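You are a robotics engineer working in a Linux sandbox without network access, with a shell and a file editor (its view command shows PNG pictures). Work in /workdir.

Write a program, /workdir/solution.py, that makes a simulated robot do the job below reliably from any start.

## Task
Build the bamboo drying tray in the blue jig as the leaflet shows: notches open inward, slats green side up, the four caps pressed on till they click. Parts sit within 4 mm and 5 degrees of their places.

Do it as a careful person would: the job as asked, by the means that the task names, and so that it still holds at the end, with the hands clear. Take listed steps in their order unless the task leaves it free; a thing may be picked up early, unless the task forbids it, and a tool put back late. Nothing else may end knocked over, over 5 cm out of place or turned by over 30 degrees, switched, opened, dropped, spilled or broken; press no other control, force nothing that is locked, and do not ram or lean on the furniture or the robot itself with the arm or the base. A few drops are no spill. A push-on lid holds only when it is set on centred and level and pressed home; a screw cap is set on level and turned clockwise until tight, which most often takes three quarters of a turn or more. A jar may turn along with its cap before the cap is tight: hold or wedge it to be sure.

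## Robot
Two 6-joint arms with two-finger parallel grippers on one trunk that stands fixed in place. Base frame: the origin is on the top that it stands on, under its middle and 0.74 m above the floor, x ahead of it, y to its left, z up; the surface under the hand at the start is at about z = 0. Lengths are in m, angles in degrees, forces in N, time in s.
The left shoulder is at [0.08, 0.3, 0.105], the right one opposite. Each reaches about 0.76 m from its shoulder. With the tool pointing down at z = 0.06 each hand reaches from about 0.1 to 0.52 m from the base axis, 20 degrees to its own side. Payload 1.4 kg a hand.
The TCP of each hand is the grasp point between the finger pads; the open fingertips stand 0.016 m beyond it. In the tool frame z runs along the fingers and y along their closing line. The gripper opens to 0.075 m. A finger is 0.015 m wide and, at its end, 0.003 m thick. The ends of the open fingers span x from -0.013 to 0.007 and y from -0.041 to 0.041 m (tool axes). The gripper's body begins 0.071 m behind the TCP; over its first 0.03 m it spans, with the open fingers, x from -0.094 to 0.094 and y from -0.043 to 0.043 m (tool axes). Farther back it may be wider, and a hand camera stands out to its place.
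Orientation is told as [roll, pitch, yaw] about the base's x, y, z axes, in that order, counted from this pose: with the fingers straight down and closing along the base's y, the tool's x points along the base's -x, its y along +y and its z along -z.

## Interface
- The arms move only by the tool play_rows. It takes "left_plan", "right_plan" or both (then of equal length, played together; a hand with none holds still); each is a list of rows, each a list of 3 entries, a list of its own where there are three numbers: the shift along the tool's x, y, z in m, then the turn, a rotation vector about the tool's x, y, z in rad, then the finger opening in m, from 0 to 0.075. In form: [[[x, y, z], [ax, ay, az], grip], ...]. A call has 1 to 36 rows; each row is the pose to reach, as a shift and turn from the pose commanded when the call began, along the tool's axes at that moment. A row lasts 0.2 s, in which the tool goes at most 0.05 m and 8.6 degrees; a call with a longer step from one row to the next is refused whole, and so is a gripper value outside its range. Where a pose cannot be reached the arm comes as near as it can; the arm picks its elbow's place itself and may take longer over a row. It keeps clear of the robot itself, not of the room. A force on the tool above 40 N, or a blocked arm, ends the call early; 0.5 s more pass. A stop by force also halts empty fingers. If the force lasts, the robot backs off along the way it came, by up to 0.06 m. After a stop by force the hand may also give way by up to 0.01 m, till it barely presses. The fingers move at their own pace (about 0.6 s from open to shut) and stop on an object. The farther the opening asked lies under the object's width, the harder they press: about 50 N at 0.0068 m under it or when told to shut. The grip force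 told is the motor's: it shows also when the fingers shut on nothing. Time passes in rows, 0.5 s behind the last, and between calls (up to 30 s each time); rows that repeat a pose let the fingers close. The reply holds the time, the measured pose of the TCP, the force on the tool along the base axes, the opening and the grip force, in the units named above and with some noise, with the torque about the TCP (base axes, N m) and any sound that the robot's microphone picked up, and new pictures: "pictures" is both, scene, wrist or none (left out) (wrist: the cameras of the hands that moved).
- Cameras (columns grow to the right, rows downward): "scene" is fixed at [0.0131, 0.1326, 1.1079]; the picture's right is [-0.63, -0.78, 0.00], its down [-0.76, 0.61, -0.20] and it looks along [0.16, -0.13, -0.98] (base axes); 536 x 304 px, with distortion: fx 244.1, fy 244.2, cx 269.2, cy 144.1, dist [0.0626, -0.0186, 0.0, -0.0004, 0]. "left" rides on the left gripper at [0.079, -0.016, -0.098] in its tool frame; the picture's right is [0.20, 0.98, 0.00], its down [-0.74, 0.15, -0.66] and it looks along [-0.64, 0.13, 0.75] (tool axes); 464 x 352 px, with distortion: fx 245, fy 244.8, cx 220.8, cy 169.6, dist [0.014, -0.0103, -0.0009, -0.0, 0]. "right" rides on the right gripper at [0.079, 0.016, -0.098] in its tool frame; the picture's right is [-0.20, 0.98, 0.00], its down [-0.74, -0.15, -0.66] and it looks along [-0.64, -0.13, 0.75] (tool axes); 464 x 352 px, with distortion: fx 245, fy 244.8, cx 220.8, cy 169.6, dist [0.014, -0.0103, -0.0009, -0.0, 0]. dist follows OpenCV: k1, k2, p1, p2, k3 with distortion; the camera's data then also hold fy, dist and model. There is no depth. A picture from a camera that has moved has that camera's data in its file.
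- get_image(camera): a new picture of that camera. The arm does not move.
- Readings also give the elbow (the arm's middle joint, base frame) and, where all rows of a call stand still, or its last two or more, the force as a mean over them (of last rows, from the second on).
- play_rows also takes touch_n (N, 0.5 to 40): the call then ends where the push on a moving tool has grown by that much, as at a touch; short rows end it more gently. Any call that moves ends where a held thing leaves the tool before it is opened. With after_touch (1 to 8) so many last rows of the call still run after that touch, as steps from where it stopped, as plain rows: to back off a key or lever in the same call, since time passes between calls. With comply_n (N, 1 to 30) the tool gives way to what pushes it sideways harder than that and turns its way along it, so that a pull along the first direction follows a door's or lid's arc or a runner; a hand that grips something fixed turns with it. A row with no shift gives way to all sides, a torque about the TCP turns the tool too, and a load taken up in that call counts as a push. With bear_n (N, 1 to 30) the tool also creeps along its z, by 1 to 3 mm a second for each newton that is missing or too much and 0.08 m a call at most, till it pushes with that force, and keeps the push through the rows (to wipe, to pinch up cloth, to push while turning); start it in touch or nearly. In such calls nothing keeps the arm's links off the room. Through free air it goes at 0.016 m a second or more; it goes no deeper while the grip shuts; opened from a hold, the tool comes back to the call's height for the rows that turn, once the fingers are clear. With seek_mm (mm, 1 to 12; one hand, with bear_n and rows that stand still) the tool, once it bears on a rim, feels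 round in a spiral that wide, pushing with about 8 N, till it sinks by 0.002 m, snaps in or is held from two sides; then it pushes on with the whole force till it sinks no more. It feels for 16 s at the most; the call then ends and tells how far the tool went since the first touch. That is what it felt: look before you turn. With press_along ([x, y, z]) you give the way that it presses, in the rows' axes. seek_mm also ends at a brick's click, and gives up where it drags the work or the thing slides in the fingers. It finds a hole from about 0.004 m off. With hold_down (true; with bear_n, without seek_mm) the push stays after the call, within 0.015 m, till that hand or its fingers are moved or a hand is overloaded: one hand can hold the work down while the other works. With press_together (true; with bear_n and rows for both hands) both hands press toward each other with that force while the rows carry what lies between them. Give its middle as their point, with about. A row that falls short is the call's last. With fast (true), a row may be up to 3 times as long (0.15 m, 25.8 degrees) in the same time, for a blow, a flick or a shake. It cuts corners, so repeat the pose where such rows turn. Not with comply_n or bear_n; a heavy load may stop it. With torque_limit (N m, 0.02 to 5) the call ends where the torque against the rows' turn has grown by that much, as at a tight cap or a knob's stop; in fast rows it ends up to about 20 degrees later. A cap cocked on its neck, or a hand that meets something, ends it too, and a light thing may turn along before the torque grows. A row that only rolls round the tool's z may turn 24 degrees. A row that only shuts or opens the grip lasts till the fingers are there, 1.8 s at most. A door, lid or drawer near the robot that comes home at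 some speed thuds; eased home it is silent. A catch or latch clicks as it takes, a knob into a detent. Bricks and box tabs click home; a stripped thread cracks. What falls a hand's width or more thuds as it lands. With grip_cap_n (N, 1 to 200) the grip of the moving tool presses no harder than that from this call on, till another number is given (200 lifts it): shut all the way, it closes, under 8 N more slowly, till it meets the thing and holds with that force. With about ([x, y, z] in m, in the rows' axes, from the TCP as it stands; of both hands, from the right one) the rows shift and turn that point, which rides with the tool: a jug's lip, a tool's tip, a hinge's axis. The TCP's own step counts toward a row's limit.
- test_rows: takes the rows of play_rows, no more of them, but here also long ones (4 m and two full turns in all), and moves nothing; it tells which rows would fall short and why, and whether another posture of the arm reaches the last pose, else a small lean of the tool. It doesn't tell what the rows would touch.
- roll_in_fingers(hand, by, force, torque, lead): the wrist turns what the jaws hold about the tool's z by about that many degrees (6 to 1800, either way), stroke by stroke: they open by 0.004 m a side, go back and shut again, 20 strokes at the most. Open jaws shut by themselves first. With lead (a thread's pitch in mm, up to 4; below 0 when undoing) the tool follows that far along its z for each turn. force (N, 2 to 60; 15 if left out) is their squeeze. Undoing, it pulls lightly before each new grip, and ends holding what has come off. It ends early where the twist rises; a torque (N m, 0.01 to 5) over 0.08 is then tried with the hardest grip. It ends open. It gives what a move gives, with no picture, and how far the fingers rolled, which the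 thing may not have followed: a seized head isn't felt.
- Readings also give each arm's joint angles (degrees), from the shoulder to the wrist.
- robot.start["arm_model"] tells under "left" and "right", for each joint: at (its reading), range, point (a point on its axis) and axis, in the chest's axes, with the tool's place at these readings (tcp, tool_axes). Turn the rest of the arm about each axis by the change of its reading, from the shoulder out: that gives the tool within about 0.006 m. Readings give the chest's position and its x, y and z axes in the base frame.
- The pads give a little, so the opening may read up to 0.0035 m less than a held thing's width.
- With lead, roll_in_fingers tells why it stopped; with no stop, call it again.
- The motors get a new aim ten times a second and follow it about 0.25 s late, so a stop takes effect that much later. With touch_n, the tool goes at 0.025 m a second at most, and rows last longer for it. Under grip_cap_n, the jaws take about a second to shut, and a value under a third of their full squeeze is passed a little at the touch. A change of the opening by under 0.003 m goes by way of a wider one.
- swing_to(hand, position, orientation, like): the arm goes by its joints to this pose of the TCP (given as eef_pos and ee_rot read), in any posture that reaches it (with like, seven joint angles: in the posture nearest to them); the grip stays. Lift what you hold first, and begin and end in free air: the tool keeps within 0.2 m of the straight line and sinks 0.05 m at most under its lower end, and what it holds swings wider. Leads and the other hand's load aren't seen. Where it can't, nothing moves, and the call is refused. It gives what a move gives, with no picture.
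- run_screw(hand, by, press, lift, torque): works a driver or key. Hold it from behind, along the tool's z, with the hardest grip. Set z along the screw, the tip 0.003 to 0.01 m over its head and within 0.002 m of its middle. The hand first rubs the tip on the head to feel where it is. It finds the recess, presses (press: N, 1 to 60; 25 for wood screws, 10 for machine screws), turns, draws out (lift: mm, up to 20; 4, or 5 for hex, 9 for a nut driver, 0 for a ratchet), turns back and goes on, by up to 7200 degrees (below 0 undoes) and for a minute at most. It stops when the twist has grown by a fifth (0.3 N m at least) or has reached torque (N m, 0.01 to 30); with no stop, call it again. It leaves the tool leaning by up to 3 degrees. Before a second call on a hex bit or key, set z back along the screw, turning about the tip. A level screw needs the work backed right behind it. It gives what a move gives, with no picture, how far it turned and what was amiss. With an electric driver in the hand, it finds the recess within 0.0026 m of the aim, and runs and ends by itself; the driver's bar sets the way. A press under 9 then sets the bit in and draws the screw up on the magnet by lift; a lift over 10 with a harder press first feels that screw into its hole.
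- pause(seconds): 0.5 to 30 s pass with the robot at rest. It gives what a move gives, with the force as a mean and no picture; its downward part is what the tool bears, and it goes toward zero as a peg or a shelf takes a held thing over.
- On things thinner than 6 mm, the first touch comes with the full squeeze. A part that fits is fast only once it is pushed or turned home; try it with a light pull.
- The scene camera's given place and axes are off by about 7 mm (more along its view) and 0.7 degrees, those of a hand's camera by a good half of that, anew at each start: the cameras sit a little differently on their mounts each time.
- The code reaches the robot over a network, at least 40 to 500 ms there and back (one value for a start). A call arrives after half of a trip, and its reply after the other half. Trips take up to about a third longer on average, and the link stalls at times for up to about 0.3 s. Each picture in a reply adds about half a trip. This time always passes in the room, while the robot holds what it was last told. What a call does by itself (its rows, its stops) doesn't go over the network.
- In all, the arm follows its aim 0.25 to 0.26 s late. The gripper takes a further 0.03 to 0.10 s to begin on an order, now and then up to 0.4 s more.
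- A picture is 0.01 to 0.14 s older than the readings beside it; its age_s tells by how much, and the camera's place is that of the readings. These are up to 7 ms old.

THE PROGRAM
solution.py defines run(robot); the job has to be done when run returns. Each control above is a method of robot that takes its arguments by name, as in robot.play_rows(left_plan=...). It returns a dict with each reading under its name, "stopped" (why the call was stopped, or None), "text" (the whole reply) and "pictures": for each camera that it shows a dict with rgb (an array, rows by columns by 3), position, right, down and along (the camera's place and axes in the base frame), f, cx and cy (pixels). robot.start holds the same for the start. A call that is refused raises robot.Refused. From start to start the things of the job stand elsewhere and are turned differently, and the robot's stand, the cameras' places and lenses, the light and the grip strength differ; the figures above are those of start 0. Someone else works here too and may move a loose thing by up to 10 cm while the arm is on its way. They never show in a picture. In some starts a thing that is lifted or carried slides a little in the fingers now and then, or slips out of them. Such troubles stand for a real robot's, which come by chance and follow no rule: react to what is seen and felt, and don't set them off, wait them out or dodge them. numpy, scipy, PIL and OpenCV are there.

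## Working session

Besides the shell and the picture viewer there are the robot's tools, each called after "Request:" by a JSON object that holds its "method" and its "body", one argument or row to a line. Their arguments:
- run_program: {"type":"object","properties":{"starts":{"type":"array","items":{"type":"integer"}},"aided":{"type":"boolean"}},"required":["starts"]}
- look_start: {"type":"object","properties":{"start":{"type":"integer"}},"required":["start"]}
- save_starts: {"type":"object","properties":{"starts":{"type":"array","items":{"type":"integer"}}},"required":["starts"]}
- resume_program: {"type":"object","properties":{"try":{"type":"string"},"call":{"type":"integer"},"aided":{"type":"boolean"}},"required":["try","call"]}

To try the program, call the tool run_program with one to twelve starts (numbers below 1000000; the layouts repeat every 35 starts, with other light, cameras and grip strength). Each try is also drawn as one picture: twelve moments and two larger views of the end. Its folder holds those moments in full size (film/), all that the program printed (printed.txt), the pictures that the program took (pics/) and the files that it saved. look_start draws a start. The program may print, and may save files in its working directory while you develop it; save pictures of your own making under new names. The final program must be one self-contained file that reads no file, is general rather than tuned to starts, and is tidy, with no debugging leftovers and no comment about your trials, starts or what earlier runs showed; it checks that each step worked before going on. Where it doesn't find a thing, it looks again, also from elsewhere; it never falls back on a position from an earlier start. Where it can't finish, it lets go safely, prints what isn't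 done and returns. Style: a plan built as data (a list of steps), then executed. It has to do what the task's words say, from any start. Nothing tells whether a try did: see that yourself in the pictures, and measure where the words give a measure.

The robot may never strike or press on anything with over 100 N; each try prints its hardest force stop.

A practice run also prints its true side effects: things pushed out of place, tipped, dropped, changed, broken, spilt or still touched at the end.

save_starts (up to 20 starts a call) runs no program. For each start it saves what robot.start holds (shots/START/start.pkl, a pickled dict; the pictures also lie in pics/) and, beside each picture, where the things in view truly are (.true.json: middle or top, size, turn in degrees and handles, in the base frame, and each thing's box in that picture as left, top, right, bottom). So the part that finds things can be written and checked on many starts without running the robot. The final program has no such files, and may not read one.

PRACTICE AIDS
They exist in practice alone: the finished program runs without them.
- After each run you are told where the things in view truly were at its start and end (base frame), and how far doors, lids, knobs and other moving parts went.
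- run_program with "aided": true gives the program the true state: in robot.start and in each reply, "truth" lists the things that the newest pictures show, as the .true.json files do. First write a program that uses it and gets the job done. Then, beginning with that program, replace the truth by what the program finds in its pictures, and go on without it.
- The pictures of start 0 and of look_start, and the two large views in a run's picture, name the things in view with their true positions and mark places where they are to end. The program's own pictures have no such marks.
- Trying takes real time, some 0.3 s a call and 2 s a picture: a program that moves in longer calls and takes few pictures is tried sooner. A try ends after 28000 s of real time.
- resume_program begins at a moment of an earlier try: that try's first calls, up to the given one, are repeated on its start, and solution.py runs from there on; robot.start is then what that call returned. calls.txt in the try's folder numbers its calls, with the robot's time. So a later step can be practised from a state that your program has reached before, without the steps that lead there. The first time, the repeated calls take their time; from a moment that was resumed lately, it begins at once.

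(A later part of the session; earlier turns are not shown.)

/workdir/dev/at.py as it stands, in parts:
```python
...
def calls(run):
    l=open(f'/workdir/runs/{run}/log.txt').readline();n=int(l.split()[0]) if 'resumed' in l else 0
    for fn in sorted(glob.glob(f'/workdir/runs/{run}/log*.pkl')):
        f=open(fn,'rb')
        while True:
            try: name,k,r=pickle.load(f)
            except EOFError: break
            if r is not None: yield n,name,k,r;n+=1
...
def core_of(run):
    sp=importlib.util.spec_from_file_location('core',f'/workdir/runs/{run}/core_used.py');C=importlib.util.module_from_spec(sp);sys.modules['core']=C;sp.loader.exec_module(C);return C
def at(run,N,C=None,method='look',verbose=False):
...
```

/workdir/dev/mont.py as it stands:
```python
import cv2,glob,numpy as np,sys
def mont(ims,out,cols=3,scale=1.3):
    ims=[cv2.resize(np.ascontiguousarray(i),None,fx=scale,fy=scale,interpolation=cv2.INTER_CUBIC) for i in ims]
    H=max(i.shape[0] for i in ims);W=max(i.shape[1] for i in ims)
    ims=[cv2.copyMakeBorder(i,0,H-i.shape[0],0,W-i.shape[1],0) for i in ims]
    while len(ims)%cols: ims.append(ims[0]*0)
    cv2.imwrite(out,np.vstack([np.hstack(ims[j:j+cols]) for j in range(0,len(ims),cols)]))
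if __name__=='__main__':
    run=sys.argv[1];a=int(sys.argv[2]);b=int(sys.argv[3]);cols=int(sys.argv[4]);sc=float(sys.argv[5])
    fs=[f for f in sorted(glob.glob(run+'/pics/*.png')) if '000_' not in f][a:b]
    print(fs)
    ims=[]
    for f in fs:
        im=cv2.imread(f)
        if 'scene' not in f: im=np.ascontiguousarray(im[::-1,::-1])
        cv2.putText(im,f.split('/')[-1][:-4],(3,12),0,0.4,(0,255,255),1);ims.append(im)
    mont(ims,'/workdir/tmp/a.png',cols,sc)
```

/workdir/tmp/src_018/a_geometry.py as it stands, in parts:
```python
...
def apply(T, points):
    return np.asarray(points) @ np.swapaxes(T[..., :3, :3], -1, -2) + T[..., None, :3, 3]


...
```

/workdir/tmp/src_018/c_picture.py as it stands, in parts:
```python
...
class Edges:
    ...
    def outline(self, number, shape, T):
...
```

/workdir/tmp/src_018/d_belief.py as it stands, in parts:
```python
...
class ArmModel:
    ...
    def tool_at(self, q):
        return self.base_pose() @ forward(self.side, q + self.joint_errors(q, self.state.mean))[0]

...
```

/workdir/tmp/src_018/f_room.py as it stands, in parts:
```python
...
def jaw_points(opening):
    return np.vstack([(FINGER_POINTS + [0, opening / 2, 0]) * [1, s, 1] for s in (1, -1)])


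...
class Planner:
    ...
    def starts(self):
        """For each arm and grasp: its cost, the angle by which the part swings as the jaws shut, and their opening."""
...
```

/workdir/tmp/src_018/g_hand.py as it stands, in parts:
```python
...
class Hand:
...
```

View /workdir/runs/019_start57/film.png

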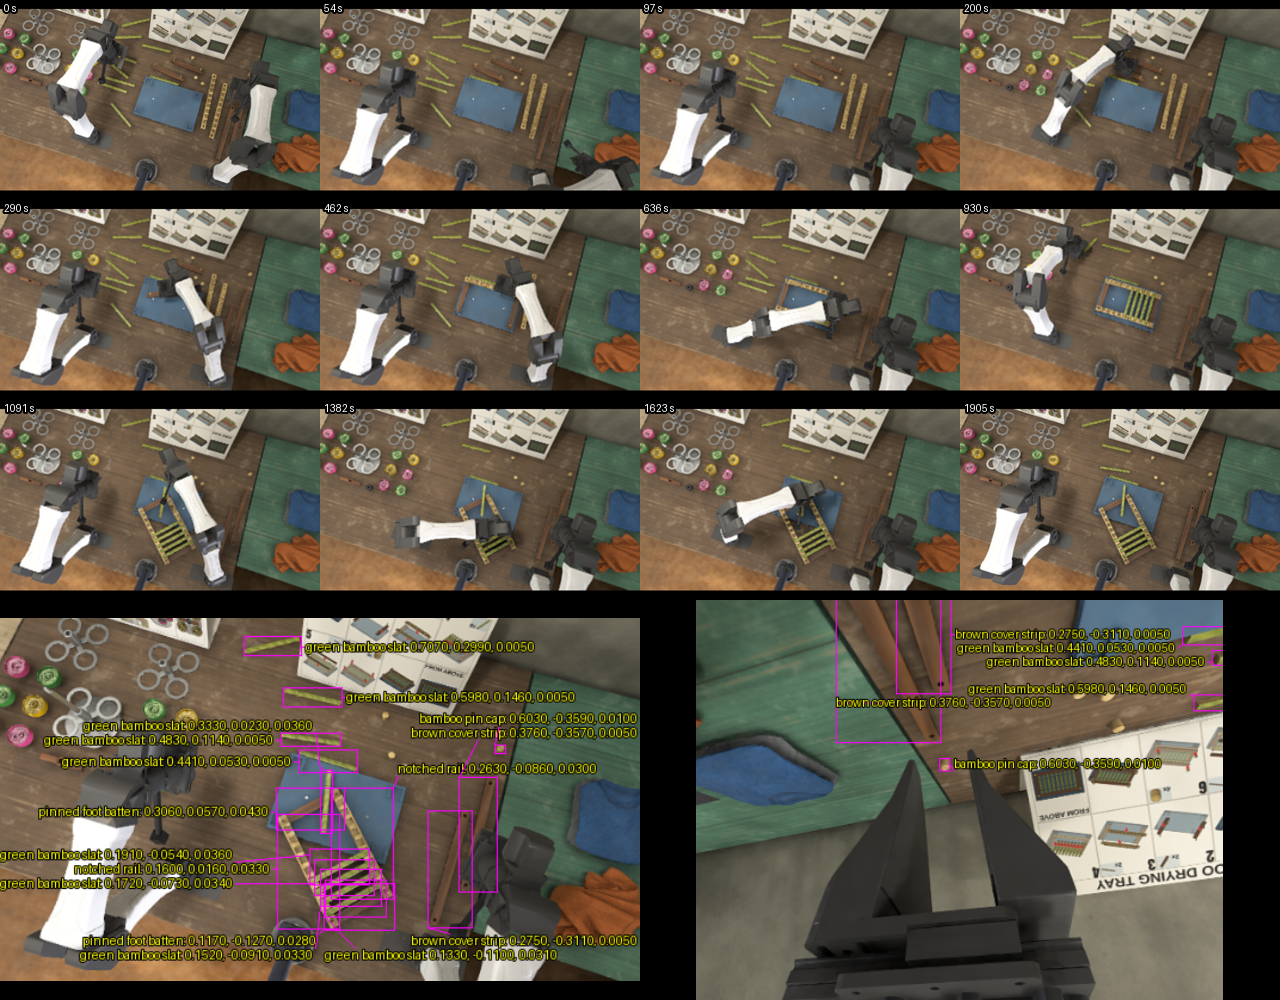

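```bash
cd /workdir; awk '$2>=880 && $2<=1100' runs/019_start57/log.txt | grep -v -E "  try |trial" | cut -c1-200 | head -120; grep -c PRINT runs/019_start57/log.txt; cat dev/c2.py; cat dev/pics.py
```

```text
 199    880  1122|    settle [-0.14  0.48 -0.18  0.   -0.01 -0.16] [-0.3 -1.4 -2.4]
 199    880  1122|    look 0.83 [0.9] took 0 142
 199    880  1122|   result True [[1.4, -0.5, 0.0], [1.4, -0.2, 0.0]]
 201    888  1130|    look 0.82 [0.87] took 0 442
 201    888  1130|   result True [[1.3, -0.6, 0.0], [1.3, 0.3, 0.0]]
 201    888  1130| STEP 12 fit the slat at x = +0.000, y = +0.027 of the jig
 201    888  1131| fit the slat at x = +0.000, y = +0.027 of the jig: fit left cost 5.4 form 0 tilt 36 at 0.010 opening 0.043 from [ 0.28   0.319 -0.   ]
 202    896  1138|    look 0.82 [0.27, 0.27, 0.87, 0.91] took 3 309
 202    896  1138| PRINT While trying to fit the slat at x = +0.000, y = +0.027 of the jig: the slat lies otherwise than it did
 202    896  1140| fit the slat at x = +0.000, y = +0.027 of the jig: fit left cost 5.5 form 0 tilt 36 at 0.045 opening 0.043 from [ 0.284  0.324 -0.002]
 203    902  1146|    look 0.71 [0.25, 0.09, 0.92] took 2 267
 203    902  1146| PRINT While trying to fit the slat at x = +0.000, y = +0.027 of the jig: the slat lies otherwise than it did
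 203    902  1148| fit the slat at x = +0.000, y = +0.027 of the jig: fit left cost 5.8 form 0 tilt 36 at 0.045 opening 0.043 from [ 0.29   0.32  -0.004]
 204    908  1154|    look 0.87 [0.43, 0.93] took 1 288
 205    914  1158|    settle [ 0.06 -0.48  0.49 -0.39 -0.09  0.07] [4.9 1.5 8.2]
 205    914  1158|    look 0.87 [0.42, 0.91] took 1 245
 206    918  1162|    settle [ 0.02 -0.32  1.08 -0.88 -0.23 -0.17] [ 1.1 -0.1  0.9]
 206    918  1162|   at grasp [ 1.1 -0.1  0.9 -0.2 -0.5  0.1]
 207    919  1163|   width 0.0118
 208    922  1167|    look 0.50 [0.66, 0.88] took 1 104
 208    922  1167|    in hand [-5.1  0.3  1.8  0.1 -0.  -0. ]
 208    922  1167| PRINT While trying to fit the slat at x = +0.000, y = +0.027 of the jig: the slat does not sit in the fingers as it was taken
 210    930  1178|    look 0.33 [0.68] took 0 103
 210    930  1178|    in hand [ 0.7  0.1 -0.1 -0.1 -0.7 -0.2]
 211    935  1184|    settle [-0.02  0.02 -0.41  0.37  0.17 -0.14] [1.  0.3 2.1]
 211    935  1184|    look 0.86 [0.84] took 0 100
 211    935  1184|    in hand [ 0.5  0.1 -0.  -0.1 -0.5  0. ]
 211    935  1184|   laid [[1.5, 0.2, 2.3], [1.4, -0.2, 0.2]]
 213    939  1189|    settle [ 0.06  1.32 -0.32  0.33  0.06  0.14] [-1.3  0.7 -9.8]
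 213    939  1189|    look 0.85 [0.79] took 0 191
 213    939  1189| fit the slat at x = +0.000, y = +0.027 of the jig: fit left cost 0.0 form 0 tilt 20 at 0.026 opening 0.026 from [0.244 0.296 0.   ]
 214    945  1195|    look 0.90 [0.93] took 0 264
 215    950  1200|    settle [-0.11  0.28 -0.61  0.36  0.28 -0.12] [ 1.5 -0.3  1.8]
 215    950  1200|    look 0.87 [0.85] took 0 322
 216    954  1203|    settle [ 0.12  0.01 -0.13  0.17  0.01  0.07] [-0.4  1.2  0.7]
 216    954  1203|   at grasp [-0.4  1.2  0.7  0.   0.1  0.1]
 217    955  1205|   width 0.0118
 218    958  1209|    look 0.88 [0.83] took 0 216
 218    958  1209|    in hand [ 0.1  0.   0.5  0.3 -0.1  0.2]
 219    964  1221|    look 0.30 [0.83] took 0 217
 219    964  1221|    in hand [-0.1  0.2  0.3  0.3 -0.   0.2]
 219    964  1221|   steady None
 220    969  1230|    settle [ 6.29 -2.79 -1.93  1.85 25.08  4.77] [71.9 91.3 45. ]
 220    969  1230|    look 0.32 [0.83] took 0 218
 220    969  1230|    in hand [-0.   0.1  0.2  0.2  0.   0.1]
 220    969  1230|   miss [[73.3, 107.2, 80.4], [79.6, 92.8, 29.4]]
 221    973  1236|    settle [ 6.23 -2.54 -1.46  1.23 25.59  4.62] [73.  91.5 42.4]
 221    973  1236|   miss [[74.2, 107.8, 79.0], [80.8, 93.1, 26.9]]
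 222    977  1243|    settle [ 6.14 -2.28 -1.2   0.84 26.16  4.21] [73.9 91.6 40.2]
 222    977  1243|   miss [[74.9, 108.5, 77.7], [82.0, 93.1, 24.5]]
 223    981  1250|    settle [ 6.08 -2.27 -0.99  0.57 26.44  3.98] [74.3 91.6 39.6]
 223    981  1250|   miss [[75.2, 108.8, 77.5], [82.5, 93.0, 23.6]]
 224    985  1258|    settle [ 6.05 -2.35 -0.77  0.29 26.49  4.08] [74.4 91.5 39.2]
 224    985  1258|   miss [[75.3, 108.5, 77.4], [82.7, 92.9, 23.2]]
 226    995  1276|    settle [ 6.89 -1.38 -0.6  -1.34 27.13  3.85] [81.8 93.7 36.9]
 226    995  1277|    look 0.43 [0.8] took 0 214
 226    995  1277|    in hand [0.  0.1 0.1 0.2 0.2 0.1]
 226    995  1277|   down -0.3 [[79.7, 112.9, 75.5], [91.1, 94.7, 20.1]]
 227    999  1286|    settle [ 5.64 -1.54 -0.59 -0.94 27.01  3.1 ] [77.3 86.4 34.7]
 227    999  1286|    look 0.30 [0.81] took 0 212
 227    999  1286|    in hand [-0.   0.   0.2  0.1 -0.   0. ]
 227    999  1286|   miss [[77.7, 104.3, 73.8], [85.9, 87.5, 17.4]]
 228   1004  1294|    settle [ 5.67 -1.25 -0.2  -2.4  25.59  2.79] [78.4 80.6 29.3]
 228   1004  1294|   miss [[79.1, 98.8, 68.3], [87.2, 80.7, 12.8]]
 229   1007  1301|    settle [ 5.62 -1.21 -0.4  -2.18 25.58  2.33] [78.2 80.  29.8]
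 229   1007  1301|   miss [[78.8, 98.7, 68.8], [87.1, 79.7, 13.1]]
 230   1011  1309|    settle [ 5.55 -1.05 -0.74 -1.77 25.6   2.17] [77.9 79.6 30.2]
 230   1011  1309|   miss [[78.5, 98.4, 69.1], [86.7, 79.2, 13.7]]
 231   1015  1316|    settle [ 5.59 -1.12 -0.57 -1.98 25.5   2.47] [78.  79.8 29.9]
 231   1015  1316|   miss [[78.7, 98.2, 68.6], [86.7, 79.6, 13.4]]
 233   1026  1338|    settle [ 6.49 -0.44 -0.56 -3.22 24.59  2.51] [82.6 80.  28.1]
 233   1026  1338|    look 0.43 [0.82] took 0 205
 233   1026  1338|    in hand [ 0.   0.   0.1  0.1 -0.   0. ]
 233   1026  1338|   down -0.3 [[82.0, 100.1, 65.6], [93.5, 78.8, 11.3]]
 234   1030  1350|    settle [ 5.73 -1.08 -0.44 -2.28 25.67  1.75] [78.8 80.2 28.9]
 234   1030  1350|    look 0.38 [0.83] took 0 214
 234   1030  1350|    in hand [-0.1 -0.   0.2  0.  -0.1 -0. ]
 234   1030  1350|   miss [[78.4, 100.1, 67.3], [86.9, 80.2, 11.6]]
 235   1034  1359|    settle [ 5.62 -0.8  -0.98 -1.4  25.52  1.98] [78.2 79.5 29.7]
 235   1034  1359|   miss [[78.8, 98.5, 68.4], [86.9, 79.2, 13.3]]
 236   1038  1368|    settle [ 5.61 -0.89 -0.95 -1.53 25.46  2.03] [78.1 79.3 29.8]
 236   1038  1368|   miss [[78.8, 98.2, 68.4], [86.9, 79.0, 13.4]]
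 237   1042  1377|    settle [ 5.63 -1.2  -0.36 -2.18 25.44  2.19] [78.3 79.4 29.4]
 237   1042  1377|   miss [[78.9, 98.2, 68.5], [87.2, 79.1, 12.9]]
 238   1046  1387|    settle [ 5.43 -1.14 -0.57 -2.34 25.09  1.84] [78.1 76.2 29.4]
 238   1046  1387|   miss [[78.7, 95.1, 68.4], [87.1, 75.6, 12.8]]
 240   1057  1414|    settle [-0.96 -0.04  0.14  0.26 -0.24 -0.95] [-6.4 -4.9 -0.2]
 240   1057  1416|    look 0.13 [0.55, 0.61, 0.58, 0.57, 0.6, 0.51, 0.02, 0.07] took 0 170
 240   1057  1416|    in hand [ 0.3 -0.1  0.2  0.  -0.4 -0.1]
 240   1057  1416|   down -0.3 [[-5.7, -6.2, 1.1], [-5.7, -5.8, 0.1]]
 242   1062  1427|    settle [-0.86  0.99  1.52  0.8  -0.8  -0.81] [-14.    3.1 -13.8]
 242   1062  1428|    look 0.10 [0.12, 0.09] took 0 145
 242   1062  1428|   result False [[0.0, 0.0, 0.0], [0.0, 0.0, 0.0]]
 242   1062  1428| PRINT While trying to fit the slat at x = +0.000, y = +0.027 of the jig: the slat is not seen in its place
40
import sys,pickle,glob
from at import calls
import numpy as np
run,a,b=sys.argv[1],int(sys.argv[2]),int(sys.argv[3])
for n,name,k,r in calls(run):
    if n>b: break
    if n<a: continue
    s='left' if 'left_plan' in k or k.get('hand')=='left' else 'right'
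    t=r.get('truth') or []
    if n==a and len(sys.argv)>4: print(t[:2])
    def f(x): return x['name'].split()[-1][:4]+str([round(v*1000,1) for v in x['centre']]).replace('.0','').replace(' ','')+('t%d'%x['tilt'] if x['tilt'] else '')
    print(n,name[:5],s[0],r.get('time_s'),k.get('bear_n',''),r.get('heard') or '',r.get(s+'_eef_pos'),r.get(s+'_wrist_force'),' '.join(f(x) for x in t if 'slat' not in x['name']))
"""pics.py RUN cols scale x0 y0 x1 y1 call... : wrist pictures (upright) of these calls (a-b ranges allowed)"""
import sys,numpy as np,cv2
from mont import mont
from at import calls
run=sys.argv[1];cols=int(sys.argv[2]);sc=float(sys.argv[3]);x0,y0,x1,y1=map(int,sys.argv[4:8]);want=set();ims=[]
for a in sys.argv[8:]:
    a=a.split('-');want|=set(range(int(a[0]),int(a[-1])+1))
for n,name,k,r in calls(run):
    if n>max(want): break
    if n in want:
        for c,p in (r.get('pictures') or {}).items():
            im=np.asarray(p['rgb'])[:,:,::-1]
            if c!='scene': im=im[::-1,::-1][y0:y1,x0:x1]
            im=cv2.resize(np.ascontiguousarray(im),None,fx=sc,fy=sc,interpolation=cv2.INTER_CUBIC)
            cv2.putText(im,f'{n} {c}',(3,14),0,0.5,(0,255,255),1);ims.append(im)
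mont(ims,'/workdir/tmp/a.png',cols,1)
```

```bash
cd /workdir/dev; python3 pics.py 019_start57 3 0.9 0 0 464 352 218 219 220 226 240 242; python3 - <<'E'
from at import calls
import numpy as np
for n,name,k,r in calls('019_start57'):
    if n>222: break
    if n>=218:
        print(n,name,len(k.get('left_plan',[])),r['left_eef_pos'],r['left_ee_rot'],r['left_joint angles'],r['left_wrist_force'],r['left_moment'],r['stopped'],r.get('heard'),r['text'].split('time_s')[0][:300])
E
cat at.py
```

```text
218 play_rows 9 [0.5525, 0.3012, 0.0309] [-2.8, -12.7, -22.6] [-0.7, 55.1, 0.0, 44.2, 70.0, 82.4, -22.9] [0.9, 1.0, -0.9] [0.01, -0.02, -0.01] None None 
219 play_rows 29 [0.3833, 0.1285, 0.1193] [24.2, -28.4, -2.4] [39.7, 20.4, 0.0, 84.6, 68.1, 126.1, 41.3] [9.7, 20.4, 8.2] [0.18, -0.25, 0.03] None None 
220 play_rows 18 [0.3863, 0.1293, 0.1138] [25.1, -29.4, -2.7] [39.8, 20.6, 0.0, 85.9, 66.3, 127.3, 41.3] [15.3, 15.6, 13.9] [0.06, 0.03, 0.09] None None 
221 play_rows 16 [0.3874, 0.1295, 0.1116] [25.7, -29.8, -2.8] [39.9, 20.9, 0.0, 86.2, 66.0, 128.1, 41.7] [13.1, 21.7, 11.9] [0.02, -0.16, 0.13] None None 
222 play_rows 16 [0.3884, 0.1296, 0.1095] [26.1, -30.2, -2.7] [40.0, 21.2, 0.0, 86.5, 65.5, 128.6, 42.1] [15.2, 21.1, 13.1] [-0.02, -0.05, 0.01] None None 
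"""at(run,N): the job as it stood at the look after call N (replayed from the last checkpoint with the run's own core)"""
import sys,glob,pickle,importlib.util,os
os.environ['OPENBLAS_NUM_THREADS']='1'
import numpy as np
class End(BaseException): pass
class Refused(Exception): pass
def calls(run):
    l=open(f'/workdir/runs/{run}/log.txt').readline();n=int(l.split()[0]) if 'resumed' in l else 0
    for fn in sorted(glob.glob(f'/workdir/runs/{run}/log*.pkl')):
        f=open(fn,'rb')
        while True:
            try: name,k,r=pickle.load(f)
            except EOFError: break
            if r is not None: yield n,name,k,r;n+=1
class R:
    Refused=Refused
    def __init__(s,run,n0,stop):
        s.it=calls(run);s.n=n0;s.stop=stop
        for n,_,_,r in s.it:
            if n==0 or not hasattr(s,'start'): s.start=r
            if n>=n0: break
    def __getattr__(s,name):
        if name.startswith('_') or name=='start': raise AttributeError(name)
        def f(**k):
            if s.n>=s.stop: raise End
            s.n,nm,k0,r=next(s.it)
            assert nm==name,(s.n,nm,name)
            return r
        return f
def core_of(run):
    sp=importlib.util.spec_from_file_location('core',f'/workdir/runs/{run}/core_used.py');C=importlib.util.module_from_spec(sp);sys.modules['core']=C;sp.loader.exec_module(C);return C
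def at(run,N,C=None,method='look',verbose=False):
    C=C or core_of(run);C.log=(lambda *a,quiet=False:quiet or print(*a)) if verbose else lambda *a,**k:None
    cks=[(int(os.path.basename(f).split('_')[2][4:]),f) for f in glob.glob(f'/workdir/runs/{run}/ckpt_*')]
    n0,fn=max([c for c in cks if c[0]<N or c[0]==0],default=(0,None));r=R(run,n0,N+(method!='look')*999)
    class U(pickle.Unpickler):
        def persistent_load(s,i): return r if i=='R' else C.FORMS[i[0]][i[1]]
    got=[];cls=C.Eyes if hasattr(C.Eyes,method) else C.Job;orig=getattr(cls,method)
    def look(self,*a,**k):
        if r.n>=N: got.append((a,k));raise End
        return orig(self,*a,**k)
    setattr(cls,method,look)
    try:
        job=U(open(fn,'rb')).load();job.run(C.make_plan()[int(os.path.basename(fn).split('_')[1]):])
    except End: pass
    setattr(cls,method,orig)
    return C,job,got[0] if got else None
```

View /workdir/tmp/a.png

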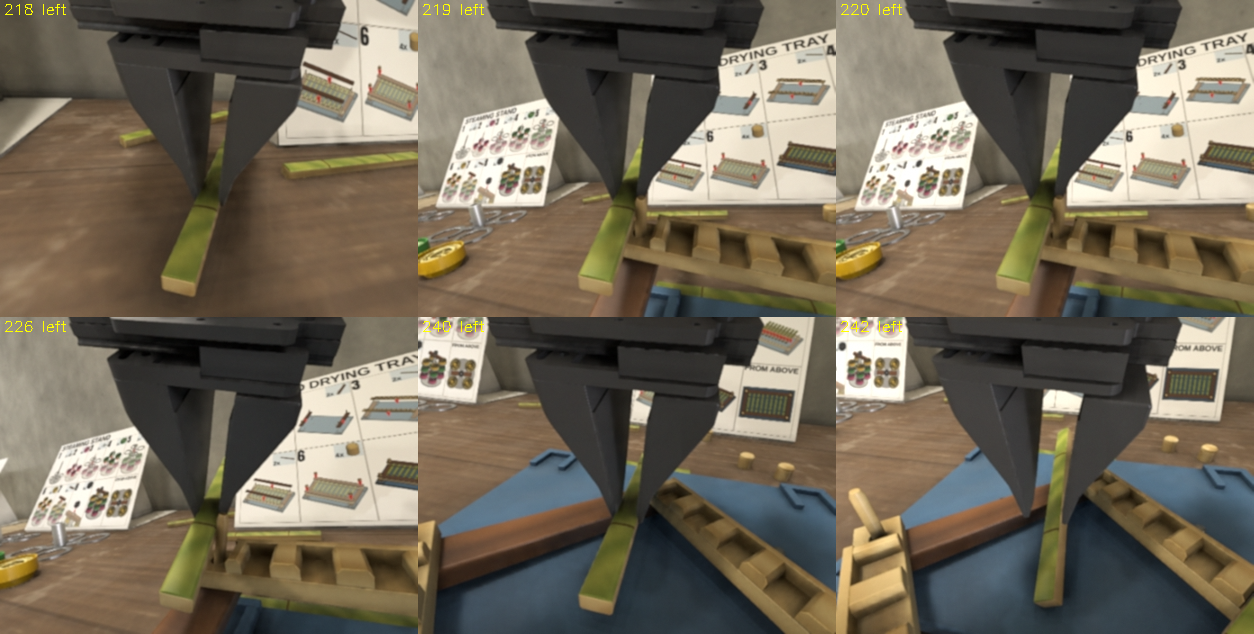

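```bash
cd /workdir/dev; cat > k1.py <<'E'
import sys
from at import *
run,N=sys.argv[1],int(sys.argv[2])
C=core_of(run)
orig=C.Hand.play
def play(self,path,*a,**k):
    n=self.robot.n
    if n==N-1:
        print('bias',np.degrees(self.bias).round(2),'q',np.degrees(self.arm.q).round(1))
        for q in path:
            T=self.arm.tool_at(q);o=C.apply(T,self.outline());j=C.apply(T,C.jaw_points(0.012))
            print(np.degrees(q).round(1),(T[:3,3]*1000).round(0),'low %.0f'%(o[:,2].min()*1000),'tips %.0f'%(j[:,2].min()*1000))
    return orig(self,path,*a,**k)
C.Hand.play=play
at(run,N,C)
E
python3 k1.py 019_start57 219
```

```text
While trying to fit the slat at x = +0.000, y = +0.027 of the jig: the slat lies otherwise than it did
While trying to fit the slat at x = +0.000, y = +0.027 of the jig: the slat lies otherwise than it did
While trying to fit the slat at x = +0.000, y = +0.027 of the jig: the slat does not sit in the fingers as it was taken
bias [-0.04  0.35 -0.39  0.14 -0.13  0.02] q [ 0.7 55.  44.4 69.9 -7.6 22.9]
[ 0.6 54.9 40.1 73.4 -7.6 23. ] [221. 306.  54.] low 35 tips 38
[ 0.6 56.  35.6 76.8 -7.6 23. ] [221. 306.  65.] low 45 tips 49
[ 0.6 57.9 29.5 81.1 -7.6 22.9] [221. 306.  76.] low 56 tips 59
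[ 0.6 56.6 29.4 82.4 -7.6 23. ] [216. 306.  86.] low 67 tips 70
[ 0.6 55.5 28.9 84.  -7.6 23. ] [211. 306.  97.] low 77 tips 81
[ 0.6 54.7 27.9 85.8 -7.6 23. ] [206. 306. 108.] low 88 tips 92
[ 0.6 54.7 27.9 85.8 -7.6 23. ] [206. 306. 108.] low 88 tips 92
[-4.1 47.7 40.9 79.3 -5.2 16.1] [193. 267. 108.] low 88 tips 92
[-8.9 43.1 48.9 75.7 -2.9  9.3] [177. 230. 109.] low 88 tips 93
[-13.6  39.4  55.   73.3  -0.5   2.5] [158. 195. 110.] low 88 tips 93
[-18.3  36.3  60.   71.8   1.7  -4.3] [137. 163. 110.] low 88 tips 94
[-23.   33.6  64.2  71.    3.9 -11.2] [113. 133. 111.] low 88 tips 95
[-27.6  31.1  67.9  70.7   5.9 -18. ] [ 88. 106. 111.] low 88 tips 95
[-32.2  28.8  71.2  70.8   7.7 -24.9] [ 61.  82. 112.] low 88 tips 96
[-36.8  26.7  74.1  71.3   9.4 -31.8] [ 33.  61. 112.] low 88 tips 96
[-41.3  24.6  76.9  72.1  10.9 -38.8] [  4.  43. 113.] low 88 tips 97
[-45.9  22.7  79.4  73.1  12.1 -45.8] [-26.  28. 114.] low 88 tips 97
[-45.9  22.7  79.4  73.1  12.1 -45.8] [-26.  28. 114.] low 88 tips 97
[-45.9  22.6  81.7  70.9  12.1 -45.8] [-26.  28. 104.] low 79 tips 88
[-45.9  22.7  83.8  68.8  12.1 -45.8] [-26.  28.  94.] low 69 tips 78
[-45.9  22.8  85.8  66.6  12.1 -45.8] [-26.  28.  85.] low 59 tips 69
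[-45.9  22.8  85.8  66.6  12.1 -45.8] [-26.  28.  85.] low 59 tips 69
[-45.9  22.8  85.8  66.6  12.1 -45.8] [-26.  28.  85.] low 59 tips 69
```

```bash
cd /workdir; ls runs/019_start46 | head -50; ls runs/019_start46/film; cat dev/c1.py; for s in 40 46 66 36 39 42 44 49 52 59 69; do echo "== $s"; grep -E "gentle|bear |next pin|fit the cap.*cost|steady " runs/019_start$s/log.txt | grep -v "steady None" | sed -E 's/np.float64//; s/ lean.*\] / /; s/of the jig//' | awk '{$2="";$3="";print}' | cut -c1-110 | tr '\n' ';' | sed -E 's/fit the cap at//g; s/ +/ /g' | cut -c1-1800; echo; done
```

```text
calls.txt
ckpt_00_call0_t0.0.pkl
ckpt_01_call33_t157.3.pkl
ckpt_02_call49_t246.4.pkl
ckpt_03_call64_t313.7.pkl
ckpt_04_call68_t330.6.pkl
ckpt_05_call83_t401.7.pkl
ckpt_06_call102_t482.7.pkl
ckpt_07_call105_t500.4.pkl
ckpt_08_call119_t559.0.pkl
ckpt_09_call135_t624.4.pkl
ckpt_10_call149_t680.6.pkl
ckpt_11_call163_t738.9.pkl
ckpt_12_call178_t802.4.pkl
ckpt_13_call191_t858.9.pkl
ckpt_14_call206_t922.0.pkl
ckpt_15_call220_t981.5.pkl
ckpt_16_call253_t1147.7.pkl
ckpt_17_call256_t1164.9.pkl
ckpt_18_call273_t1239.6.pkl
ckpt_19_call289_t1307.2.pkl
ckpt_20_call292_t1323.3.pkl
ckpt_21_call372_t1693.0.pkl
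ckpt_22_call372_t1693.0.pkl
ckpt_23_call404_t1836.0.pkl
core_used.py
film
film.png
log.pkl
log.txt
log0089.pkl
log0197.pkl
log0298.pkl
log0395.pkl
log0486.pkl
pics
printed.txt
solution.py
00_0s.png
01_48s.png
02_113s.png
03_219s.png
04_350s.png
05_549s.png
06_854s.png
07_1063s.png
08_1313s.png
09_1618s.png
10_2011s.png
11_2432s.png
import sys,pickle,glob
from at import calls
for s in sys.argv[1:]:
    C=calls(s)
    for n,c in enumerate(C):
        r=c[-1] if not isinstance(c,dict) else c
        if n==1: print(type(c),[type(x) for x in c] if not isinstance(c,dict) else c.keys())
        rep=[x for x in c if isinstance(x,dict) and 'text' in x]
        if rep and (rep[0].get('heard') or 'heard' in rep[0]['text']): print(s,n,rep[0]['time_s'],rep[0].get('heard'))
== 40
360 x = +0.072, y = -0.132 : fit right cost 0.0 form 0 tilt 10 at -0.001 opening 0.031 from [;368 steady ((0.6), array([0.072, 0.091, 0.071]), 20);375 gentle False safe True;377 bear 8 [0.7 0.2 0.7] False;380 bear 14 [0.4 1.2 0.8] False;383 next pin x = -0.072, y = -0.132 0.5867392378660491;384 steady ((0.8), array([-0.071, 0.09 , 0.071]), 10);390 gentle True safe True;393 x = +0.072, y = -0.132 : fit right cost 0.4 form 0 tilt 20 at -0.002 opening 0.031 from [;400 steady ((0.6), array([0.072, 0.091, 0.071]), 20);407 gentle False safe True;409 bear 8 [0.9 0.4 0.9] False;412 bear 14 [0.7 0.6 0.7] False;415 next pin x = +0.072, y = +0.132 0.25753860090720326;416 steady ((3.4), array([ 0.069, -0.088, 0.07 ]), 42);424 x = +0.072, y = -0.132 : fit right cost 0.5 form 0 tilt 0 at 0.000 opening 0.031 from [-0;431 steady ((0.6), array([0.072, 0.09 , 0.071]), 20);437 gentle False safe True;439 bear 8 [0.2 0.5 1.5] True;442 x = +0.072, y = +0.132 : fit left cost 0.0 form 0 tilt 10 at -0.001 opening 0.031 from [ ;455 gentle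 False safe True;457 bear 8 [1.2 0.3 0.8] False;460 bear 14 [ 0.6 -1.1 0.7] False;462 next pin x = -0.072, y = +0.132 0.0005286302957437949;467 gentle False safe True;469 bear 8 [0.1 1.1 2.4] True;471 x = +0.072, y = +0.132 : fit left cost 0.0 form 0 tilt 10 at 0.000 opening 0.031 from [0.;483 gentle False safe True;485 bear 8 [-0.1 -0.2 1.7] True;

== 46
292 x = +0.072, y = -0.132 : fit right cost 0.0 form 0 tilt 10 at -0.001 opening 0.031 from [;300 steady ((1.1), array([0.072, 0.096, 0.07 ]), 47);307 gentle False safe True;309 bear 8 [ 0.9 -0.7 0.3] False;312 bear 14 [ 0.3 -1.2 0.3] False;315 next pin x = -0.072, y = -0.132 0.009468943162242501;316 steady ((2.5), array([-0.07 , 0.098, 0.074]), 54);322 gentle False safe True;324 bear 8 [-0.5 -0.7 1.4] True;327 x = +0.072, y = -0.132 : fit right cost 0.3 form 0 tilt 20 at -0.002 opening 0.031 from [;342 x = +0.072, y = -0.132 : fit right cost 0.3 form 0 tilt 20 at -0.002 opening 0.031 from [;354 x = +0.072, y = -0.132 : fit right cost 0.0 form 0 tilt 10 at -0.000 opening 0.031 from [;362 steady ((1.1), array([0.072, 0.096, 0.07 ]), 47);367 gentle False safe True;369 bear 8 [-0.2 0.2 1.2] True;372 x = +0.072, y = +0.132 : fit right cost 1.7 form 0 tilt 28 at -0.004 opening 0.031 from [;389 x = +0.072, y = +0.132 : fit right cost 0.3 form 0 tilt 20 at -0.000 opening 0.031 from [;400 gentle False safe True;402 bear 8 [-0.4 0.3 1.5] True;404 x = -0.072, y = +0.132 : drag right cost 4.3 form 1 tilt 10 at -0.001 opening 0.000 from ;420 x = -0.072, y = +0.132 : lay right cost 4.1 form 1 tilt 0 at 0.001 opening 0.031 from [0.;431 x = -0.072, y = +0.132 : tip right cost 1.0 form 1 tilt 28 at 0.004 opening 0.031 from [ ;455 x = -0.072, y = +0.132 : tip right cost 2.0 form 1 tilt 20 at 0.003 opening 0.031 from [ ;457 x = -0.072, y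 = +0.132 : tip right cost 1.0 form 1 tilt 28 at 0.004 opening 0.031 from [ ;472 x = -0.072, y = +0.132 : tip right cost 1.7 form 1 tilt 20 at 0.003 opening 0.031 from [0;495 x = -0.072, y = +0.132 : tip right cost 1.0 form 1 tilt 28 at 0.004 opening 0.031 from [ ;521 x = -0.072, y = +0.132 : fit right cost 0.1 form 0 tilt 10 at -0.001 opening 0.031 from 

== 66
327 x = +0.072, y = -0.132 : fit right cost 0.1 form 0 tilt 10 at -0.001 opening 0.031 from [;335 steady ((0.6), array([0.073, 0.092, 0.071]), 28);341 gentle False safe True;343 bear 8 [ 0.4 -0.2 1.1] True;346 x = -0.072, y = -0.132 : fit right cost 1.3 form 0 tilt 20 at -0.002 opening 0.031 from [;353 steady ((1.2), array([-0.067, 0.095, 0.069]), 51);359 gentle False safe True;361 bear 8 [ 0.7 -0.1 0.1] False;364 bear 14 [ 0.9 -0.5 0.5] False;367 next pin x = +0.072, y = +0.132 0.266505268880353;372 gentle True safe True;374 x = -0.072, y = -0.132 : fit right cost 3.9 form 0 tilt 28 at -0.004 opening 0.031 from [;382 steady ((1.4), array([-0.067, 0.091, 0.069]), 51);388 gentle True safe True;391 x = -0.072, y = +0.132 : lay right cost 4.6 form 0 tilt 47 at -0.006 opening 0.031 from [;402 x = -0.072, y = +0.132 : fit left cost 0.0 form 0 tilt 10 at -0.001 opening 0.031 from [ ;414 gentle False safe True;416 bear 8 [-0.1 0.3 1.7] True;

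== 36
331 x = +0.072, y = -0.132 : fit right cost 0.3 form 0 tilt 20 at -0.002 opening 0.031 from [;339 steady ((0.6), array([0.071, 0.091, 0.071]), 20);345 gentle False safe True;347 bear 8 [ 0.7 -0.4 1.3] True;350 x = -0.072, y = -0.132 : fit right cost 1.2 form 0 tilt 20 at -0.003 opening 0.031 from [;357 steady ((0.6), array([-0.073, 0.09 , 0.071]), 20);362 gentle False safe True;364 bear 8 [0.6 0.2 1.1] True;367 x = +0.072, y = +0.132 : lay right cost 3.2 form 0 tilt 36 at -0.005 opening 0.031 from [;378 x = +0.072, y = +0.132 : fit left cost 0.0 form 0 tilt 10 at 0.001 opening 0.031 from [-0;390 gentle False safe True;392 bear 8 [ 0.7 -1. 0.3] False;395 bear 14 [ 0.8 -1. 0.3] False;397 next pin x = -0.072, y = +0.132 0.002149216597286679;402 gentle True safe True;404 x = +0.072, y = +0.132 : lay right cost 3.5 form 0 tilt 47 at -0.006 opening 0.031 from [;417 x = +0.072, y = +0.132 : fit left cost 0.0 form 0 tilt 10 at 0.001 opening 0.031 from [-0;430 gentle False safe True;432 bear 8 [ 1.1 -0.2 0.9] True;

== 39
314 x = +0.072, y = -0.132 : fit right cost 0.0 form 0 tilt 10 at -0.001 opening 0.031 from [;322 steady ((0.6), array([0.072, 0.091, 0.071]), 20);332 gentle False safe True;334 bear 8 [ 0.2 -0.1 0.9] False;337 bear 14 [ 0.5 -0.2 0.9] False;340 next pin x = -0.072, y = -0.132 0.6550596677378638;341 steady ((0.8), array([-0.072, 0.091, 0.071]), 20);347 gentle True safe True;350 x = +0.072, y = -0.132 : fit right cost 0.0 form 0 tilt 10 at -0.001 opening 0.031 from [;358 steady ((0.6), array([0.072, 0.09 , 0.071]), 20);364 gentle False safe True;366 bear 8 [-0.6 -0.2 2. ] True;369 x = +0.072, y = +0.132 : fit right cost 1.3 form 0 tilt 20 at -0.000 opening 0.031 from [;382 gentle True safe True;384 x = -0.072, y = +0.132 : fit right cost 2.3 form 0 tilt 28 at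 -0.004 opening 0.031 from [;395 gentle False safe True;397 bear 8 [-1. 0.6 1.4] True;

== 42
425 x = +0.072, y = -0.132 : fit right cost 0.1 form 0 tilt 10 at -0.000 opening 0.031 from [;433 steady ((0.6), array([0.072, 0.091, 0.071]), 20);438 gentle False safe True;440 bear 8 [0.7 0.3 1.6] True;443 x = -0.072, y = -0.132 : fit right cost 0.5 form 0 tilt 10 at -0.001 opening 0.031 from [;451 steady ((0.6), array([-0.073, 0.09 , 0.071]), 20);457 gentle True safe True;460 x = +0.072, y = +0.132 : fit right cost 0.3 form 0 tilt 20 at -0.003 opening 0.031 from [;472 gentle True safe True;474 x = -0.072, y = +0.132 : fit right cost 0.3 form 0 tilt 20 at -0.003 opening 0.031 from [;485 gentle False safe True;487 bear 8 [-0.1 1.2 1.2] True;

== 44
307 x = +0.072, y = -0.132 : fit right cost 0.0 form 0 tilt 10 at -0.001 opening 0.031 from [;316 steady ((0.6), array([0.072, 0.09 , 0.071]), 20);323 gentle False safe True;325 bear 8 [ 0.1 -0.1 1.3] True;328 x = -0.072, y = -0.132 : fit right cost 0.7 form 0 tilt 10 at -0.000 opening 0.031 from [;336 steady ((0.8), array([-0.072, 0.091, 0.071]), 10);341 gentle True safe True;344 x = +0.072, y = +0.132 : fit right cost 0.3 form 0 tilt 20 at -0.001 opening 0.031 from [;355 gentle False safe True;357 bear 8 [-0. 1.2 1.3] True;359 x = -0.072, y = +0.132 : fit right cost 1.8 form 0 tilt 28 at -0.004 opening 0.031 from [;374 gentle False safe True;376 bear 8 [-0.8 1.2 1.1] True;

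== 49
337 x = +0.072, y = -0.132 : fit right cost 0.1 form 0 tilt 10 at -0.000 opening 0.031 from [;345 steady ((0.6), array([0.071, 0.089, 0.071]), 20);352 gentle False safe True;354 bear 8 [ 1.1 -0.1 0.1] False;357 bear 14 [ 1.1 -0. -0.2] False;360 next pin x = -0.072, y = -0.132 0.5331231959949287;361 steady ((0.6), array([-0.073, 0.091, 0.071]), 20);366 gentle True safe True;369 x = +0.072, y = -0.132 : fit right cost 0.1 form 0 tilt 10 at -0.000 opening 0.031 from [;376 steady ((0.7), array([0.071, 0.089, 0.071]), 20);383 gentle False safe True;385 bear 8 [ 0.9 -0.1 0.8] False;388 bear 14 [0.7 0.2 0.8] False;391 next pin x = +0.072, y = +0.132 0.9093311230897337;392 steady ((3.6), array([ 0.068, -0.059, 0.071]), 42);400 x = +0.072, y = -0.132 : fit right cost 0.3 form 0 tilt 20 at -0.003 opening 0.031 from [;408 steady ((0.6), array([0.072, 0.089, 0.071]), 20);413 gentle False safe True;415 bear 8 [-0.3 -0.4 1.9] True;418 x = +0.072, y = +0.132 : fit left cost 0.0 form 0 tilt 10 at -0.001 opening 0.031 from [0;433 gentle False safe True;435 bear 8 [ 0.5 -0. 0.8] False;438 bear 14 [ 0.5 -0.1 0.9] False;440 next pin x = -0.072, y = +0.132 0.01242024692498161;446 gentle False safe True;448 bear 8 [-0.1 0.1 2.2] True;450 x = +0.072, y = +0.132 : fit right cost 0.3 form 0 tilt 20 at -0.003 opening 0.031 from [;462 gentle False safe True;464 bear 8 [ 0.9 1. -3.1] True;

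== 52
396 x = +0.072, y = -0.132 : fit right cost 0.0 form 0 tilt 10 at -0.001 opening 0.031 from [;411 x = +0.072, y = -0.132 : fit right cost 0.0 form 0 tilt 10 at -0.001 opening 0.031 from [;419 steady ((0.6), array([0.071, 0.091, 0.071]), 20);425 gentle False safe True;427 bear 8 [0.6 0.5 0.6] False;430 bear 14 [ 0.9 -0. 0.6] False;433 next pin x = -0.072, y = -0.132 1.2617846031975817;439 x = +0.072, y = -0.132 : fit right cost 0.0 form 0 tilt 10 at -0.001 opening 0.031 from [;448 steady ((0.6), array([0.072, 0.091, 0.071]), 20);453 gentle False safe True;455 bear 8 [ 0.6 -0.1 0.7] False;458 bear 14 [0.6 0.4 0.6] False;461 next pin x = -0.072, y = -0.132 1.2603148725432916;462 steady ((0.8), array([-0.071, 0.091, 0.071]), 10);470 gentle True safe True;473 x = +0.072, y = -0.132 : fit right cost 0.3 form 0 tilt 20 at -0.003 opening 0.031 from [;480 steady ((0.6), array([0.074, 0.093, 0.071]), 20);485 gentle False safe True;487 bear 8 [0.5 0.2 1. ] True;490 x = +0.072, y = +0.132 : fit right cost 0.0 form 0 tilt 10 at -0.001 opening 0.031 from [;502 gentle False safe True;504 bear 8 [ 0.5 1.1 -0.3] False;507 bear 14 [0.6 1.5 0. ] False;509 next pin x = -0.072, y = +0.132 0.00010805435653215881;515 gentle False safe True;517 bear 8 [ 0.8 -0.2 1.9] True;519 x = +0.072, y = +0.132 : tip right cost 1.3 form 1 tilt 15 at 0.003 opening 0.031 from [ ;521 x = +0.072, y = +0.132 : tip right cost 3.2 form 1 tilt 20 at 0.003 opening 0.031 from [ ;547 x = +0.072, y = +0.132 : tip right cost 1.0 form 1 tilt 28 at 0.004 opening 0.031 from [ ;571 x = +0.072, y = +0.132 : tip right cost 1.7 form 1 tilt 15 at 0.003 opening 0.031 from [ ;573 x = +0.072, y = +0.132 : tip right cost 1.0 form 1 tilt 36 at 0.005 opening 0.031 from [ ;575 x = +0.072, y = +0.132 : tip right cost 2.7 form 1 tilt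 1

== 59
344 x = +0.072, y = -0.132 : fit right cost 0.0 form 0 tilt 10 at -0.001 opening 0.031 from [;351 steady ((0.6), array([0.071, 0.089, 0.071]), 20);359 gentle False safe True;361 bear 8 [1.4 0. 0.6] False;364 bear 14 [1.1 1.3 0.4] False;367 next pin x = -0.072, y = -0.132 0.4293543557869026;368 steady ((0.7), array([-0.073, 0.088, 0.071]), 20);374 gentle True safe True;377 x = +0.072, y = -0.132 : fit right cost 0.0 form 0 tilt 10 at -0.001 opening 0.031 from [;384 steady ((0.6), array([0.071, 0.088, 0.071]), 20);390 gentle True safe True;393 x = +0.072, y = +0.132 : fit right cost 0.3 form 0 tilt 20 at -0.001 opening 0.031 from [;405 gentle False safe True;407 bear 8 [-0.5 1.6 1.1] True;409 x = -0.072, y = +0.132 : fit right cost 1.8 form 0 tilt 28 at -0.004 opening 0.031 from [;422 gentle False safe True;424 bear 8 [0.8 1.5 0.8] True;

== 69
311 x = +0.072, y = -0.132 : fit right cost 0.3 form 0 tilt 20 at -0.001 opening 0.031 from [;319 steady ((0.6), array([0.071, 0.091, 0.071]), 20);325 gentle False safe True;327 bear 8 [ 0.7 -0.1 0.7] False;330 bear 14 [ 1.2 -0.4 0.8] False;333 next pin x = -0.072, y = -0.132 0.9151516353154641;334 steady ((0.6), array([-0.072, 0.091, 0.071]), 20);340 gentle True safe True;343 x = +0.072, y = -0.132 : fit right cost 0.9 form 0 tilt 20 at -0.003 opening 0.031 from [;350 steady ((0.6), array([0.071, 0.091, 0.071]), 20);356 gentle False safe True;358 bear 8 [ 0.8 -0.2 1.1] True;361 x = +0.072, y = +0.132 : fit right cost 1.7 form 0 tilt 28 at -0.004 opening 0.031 from [;373 gentle False safe True;375 bear 8 [0.7 0.2 1.1] True;377 x = -0.072, y = +0.132 : lay left cost 3.2 form 0 tilt 36 at -0.004 opening 0.031 from [ ;388 x = -0.072, y = +0.132 : fit right cost 0.0 form 0 tilt 10 at 0.001 opening 0.031 from [0;402 gentle False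 safe True;404 bear 8 [1.3 0.9 0. ] True;
```

```bash
cd /workdir/dev; cat > ends.py <<'E'
"""ends.py RUN starts... : last film frame of each try, cropped round the jig"""
import sys,glob,cv2,numpy as np
from mont import mont
ims=[]
for d in sorted(glob.glob(f'/workdir/runs/{sys.argv[1]}_start*')):
    if sys.argv[2:] and d.split('start')[-1] not in sys.argv[2:]: continue
    im=cv2.imread(sorted(glob.glob(d+'/film/*.png'))[-1]);b,g,r=im.astype(int).transpose(2,0,1)
    m=((b-r>25)&(b>=g)).astype(np.uint8);m=cv2.morphologyEx(m,cv2.MORPH_CLOSE,np.ones((15,15)))
    gm=cv2.blur(((g-b>35)&(g>=r-8)).astype(np.float32),(45,45))*cv2.blur(m.astype(np.float32),(81,81))
    y,x=np.unravel_index(gm.argmax(),gm.shape);h=int(im.shape[0]*.24)
    c=cv2.getRectSubPix(im,(2*h,2*h),(float(x),float(y)));c=cv2.resize(c,(400,400),interpolation=cv2.INTER_CUBIC)
    cv2.putText(c,d.split('_')[-1],(3,14),0,0.5,(0,255,255),1);ims.append(c)
print(im.shape);mont(ims,'/workdir/tmp/a.png',4,1)
E
python3 ends.py 019
```

```text
(400, 640, 3)
```

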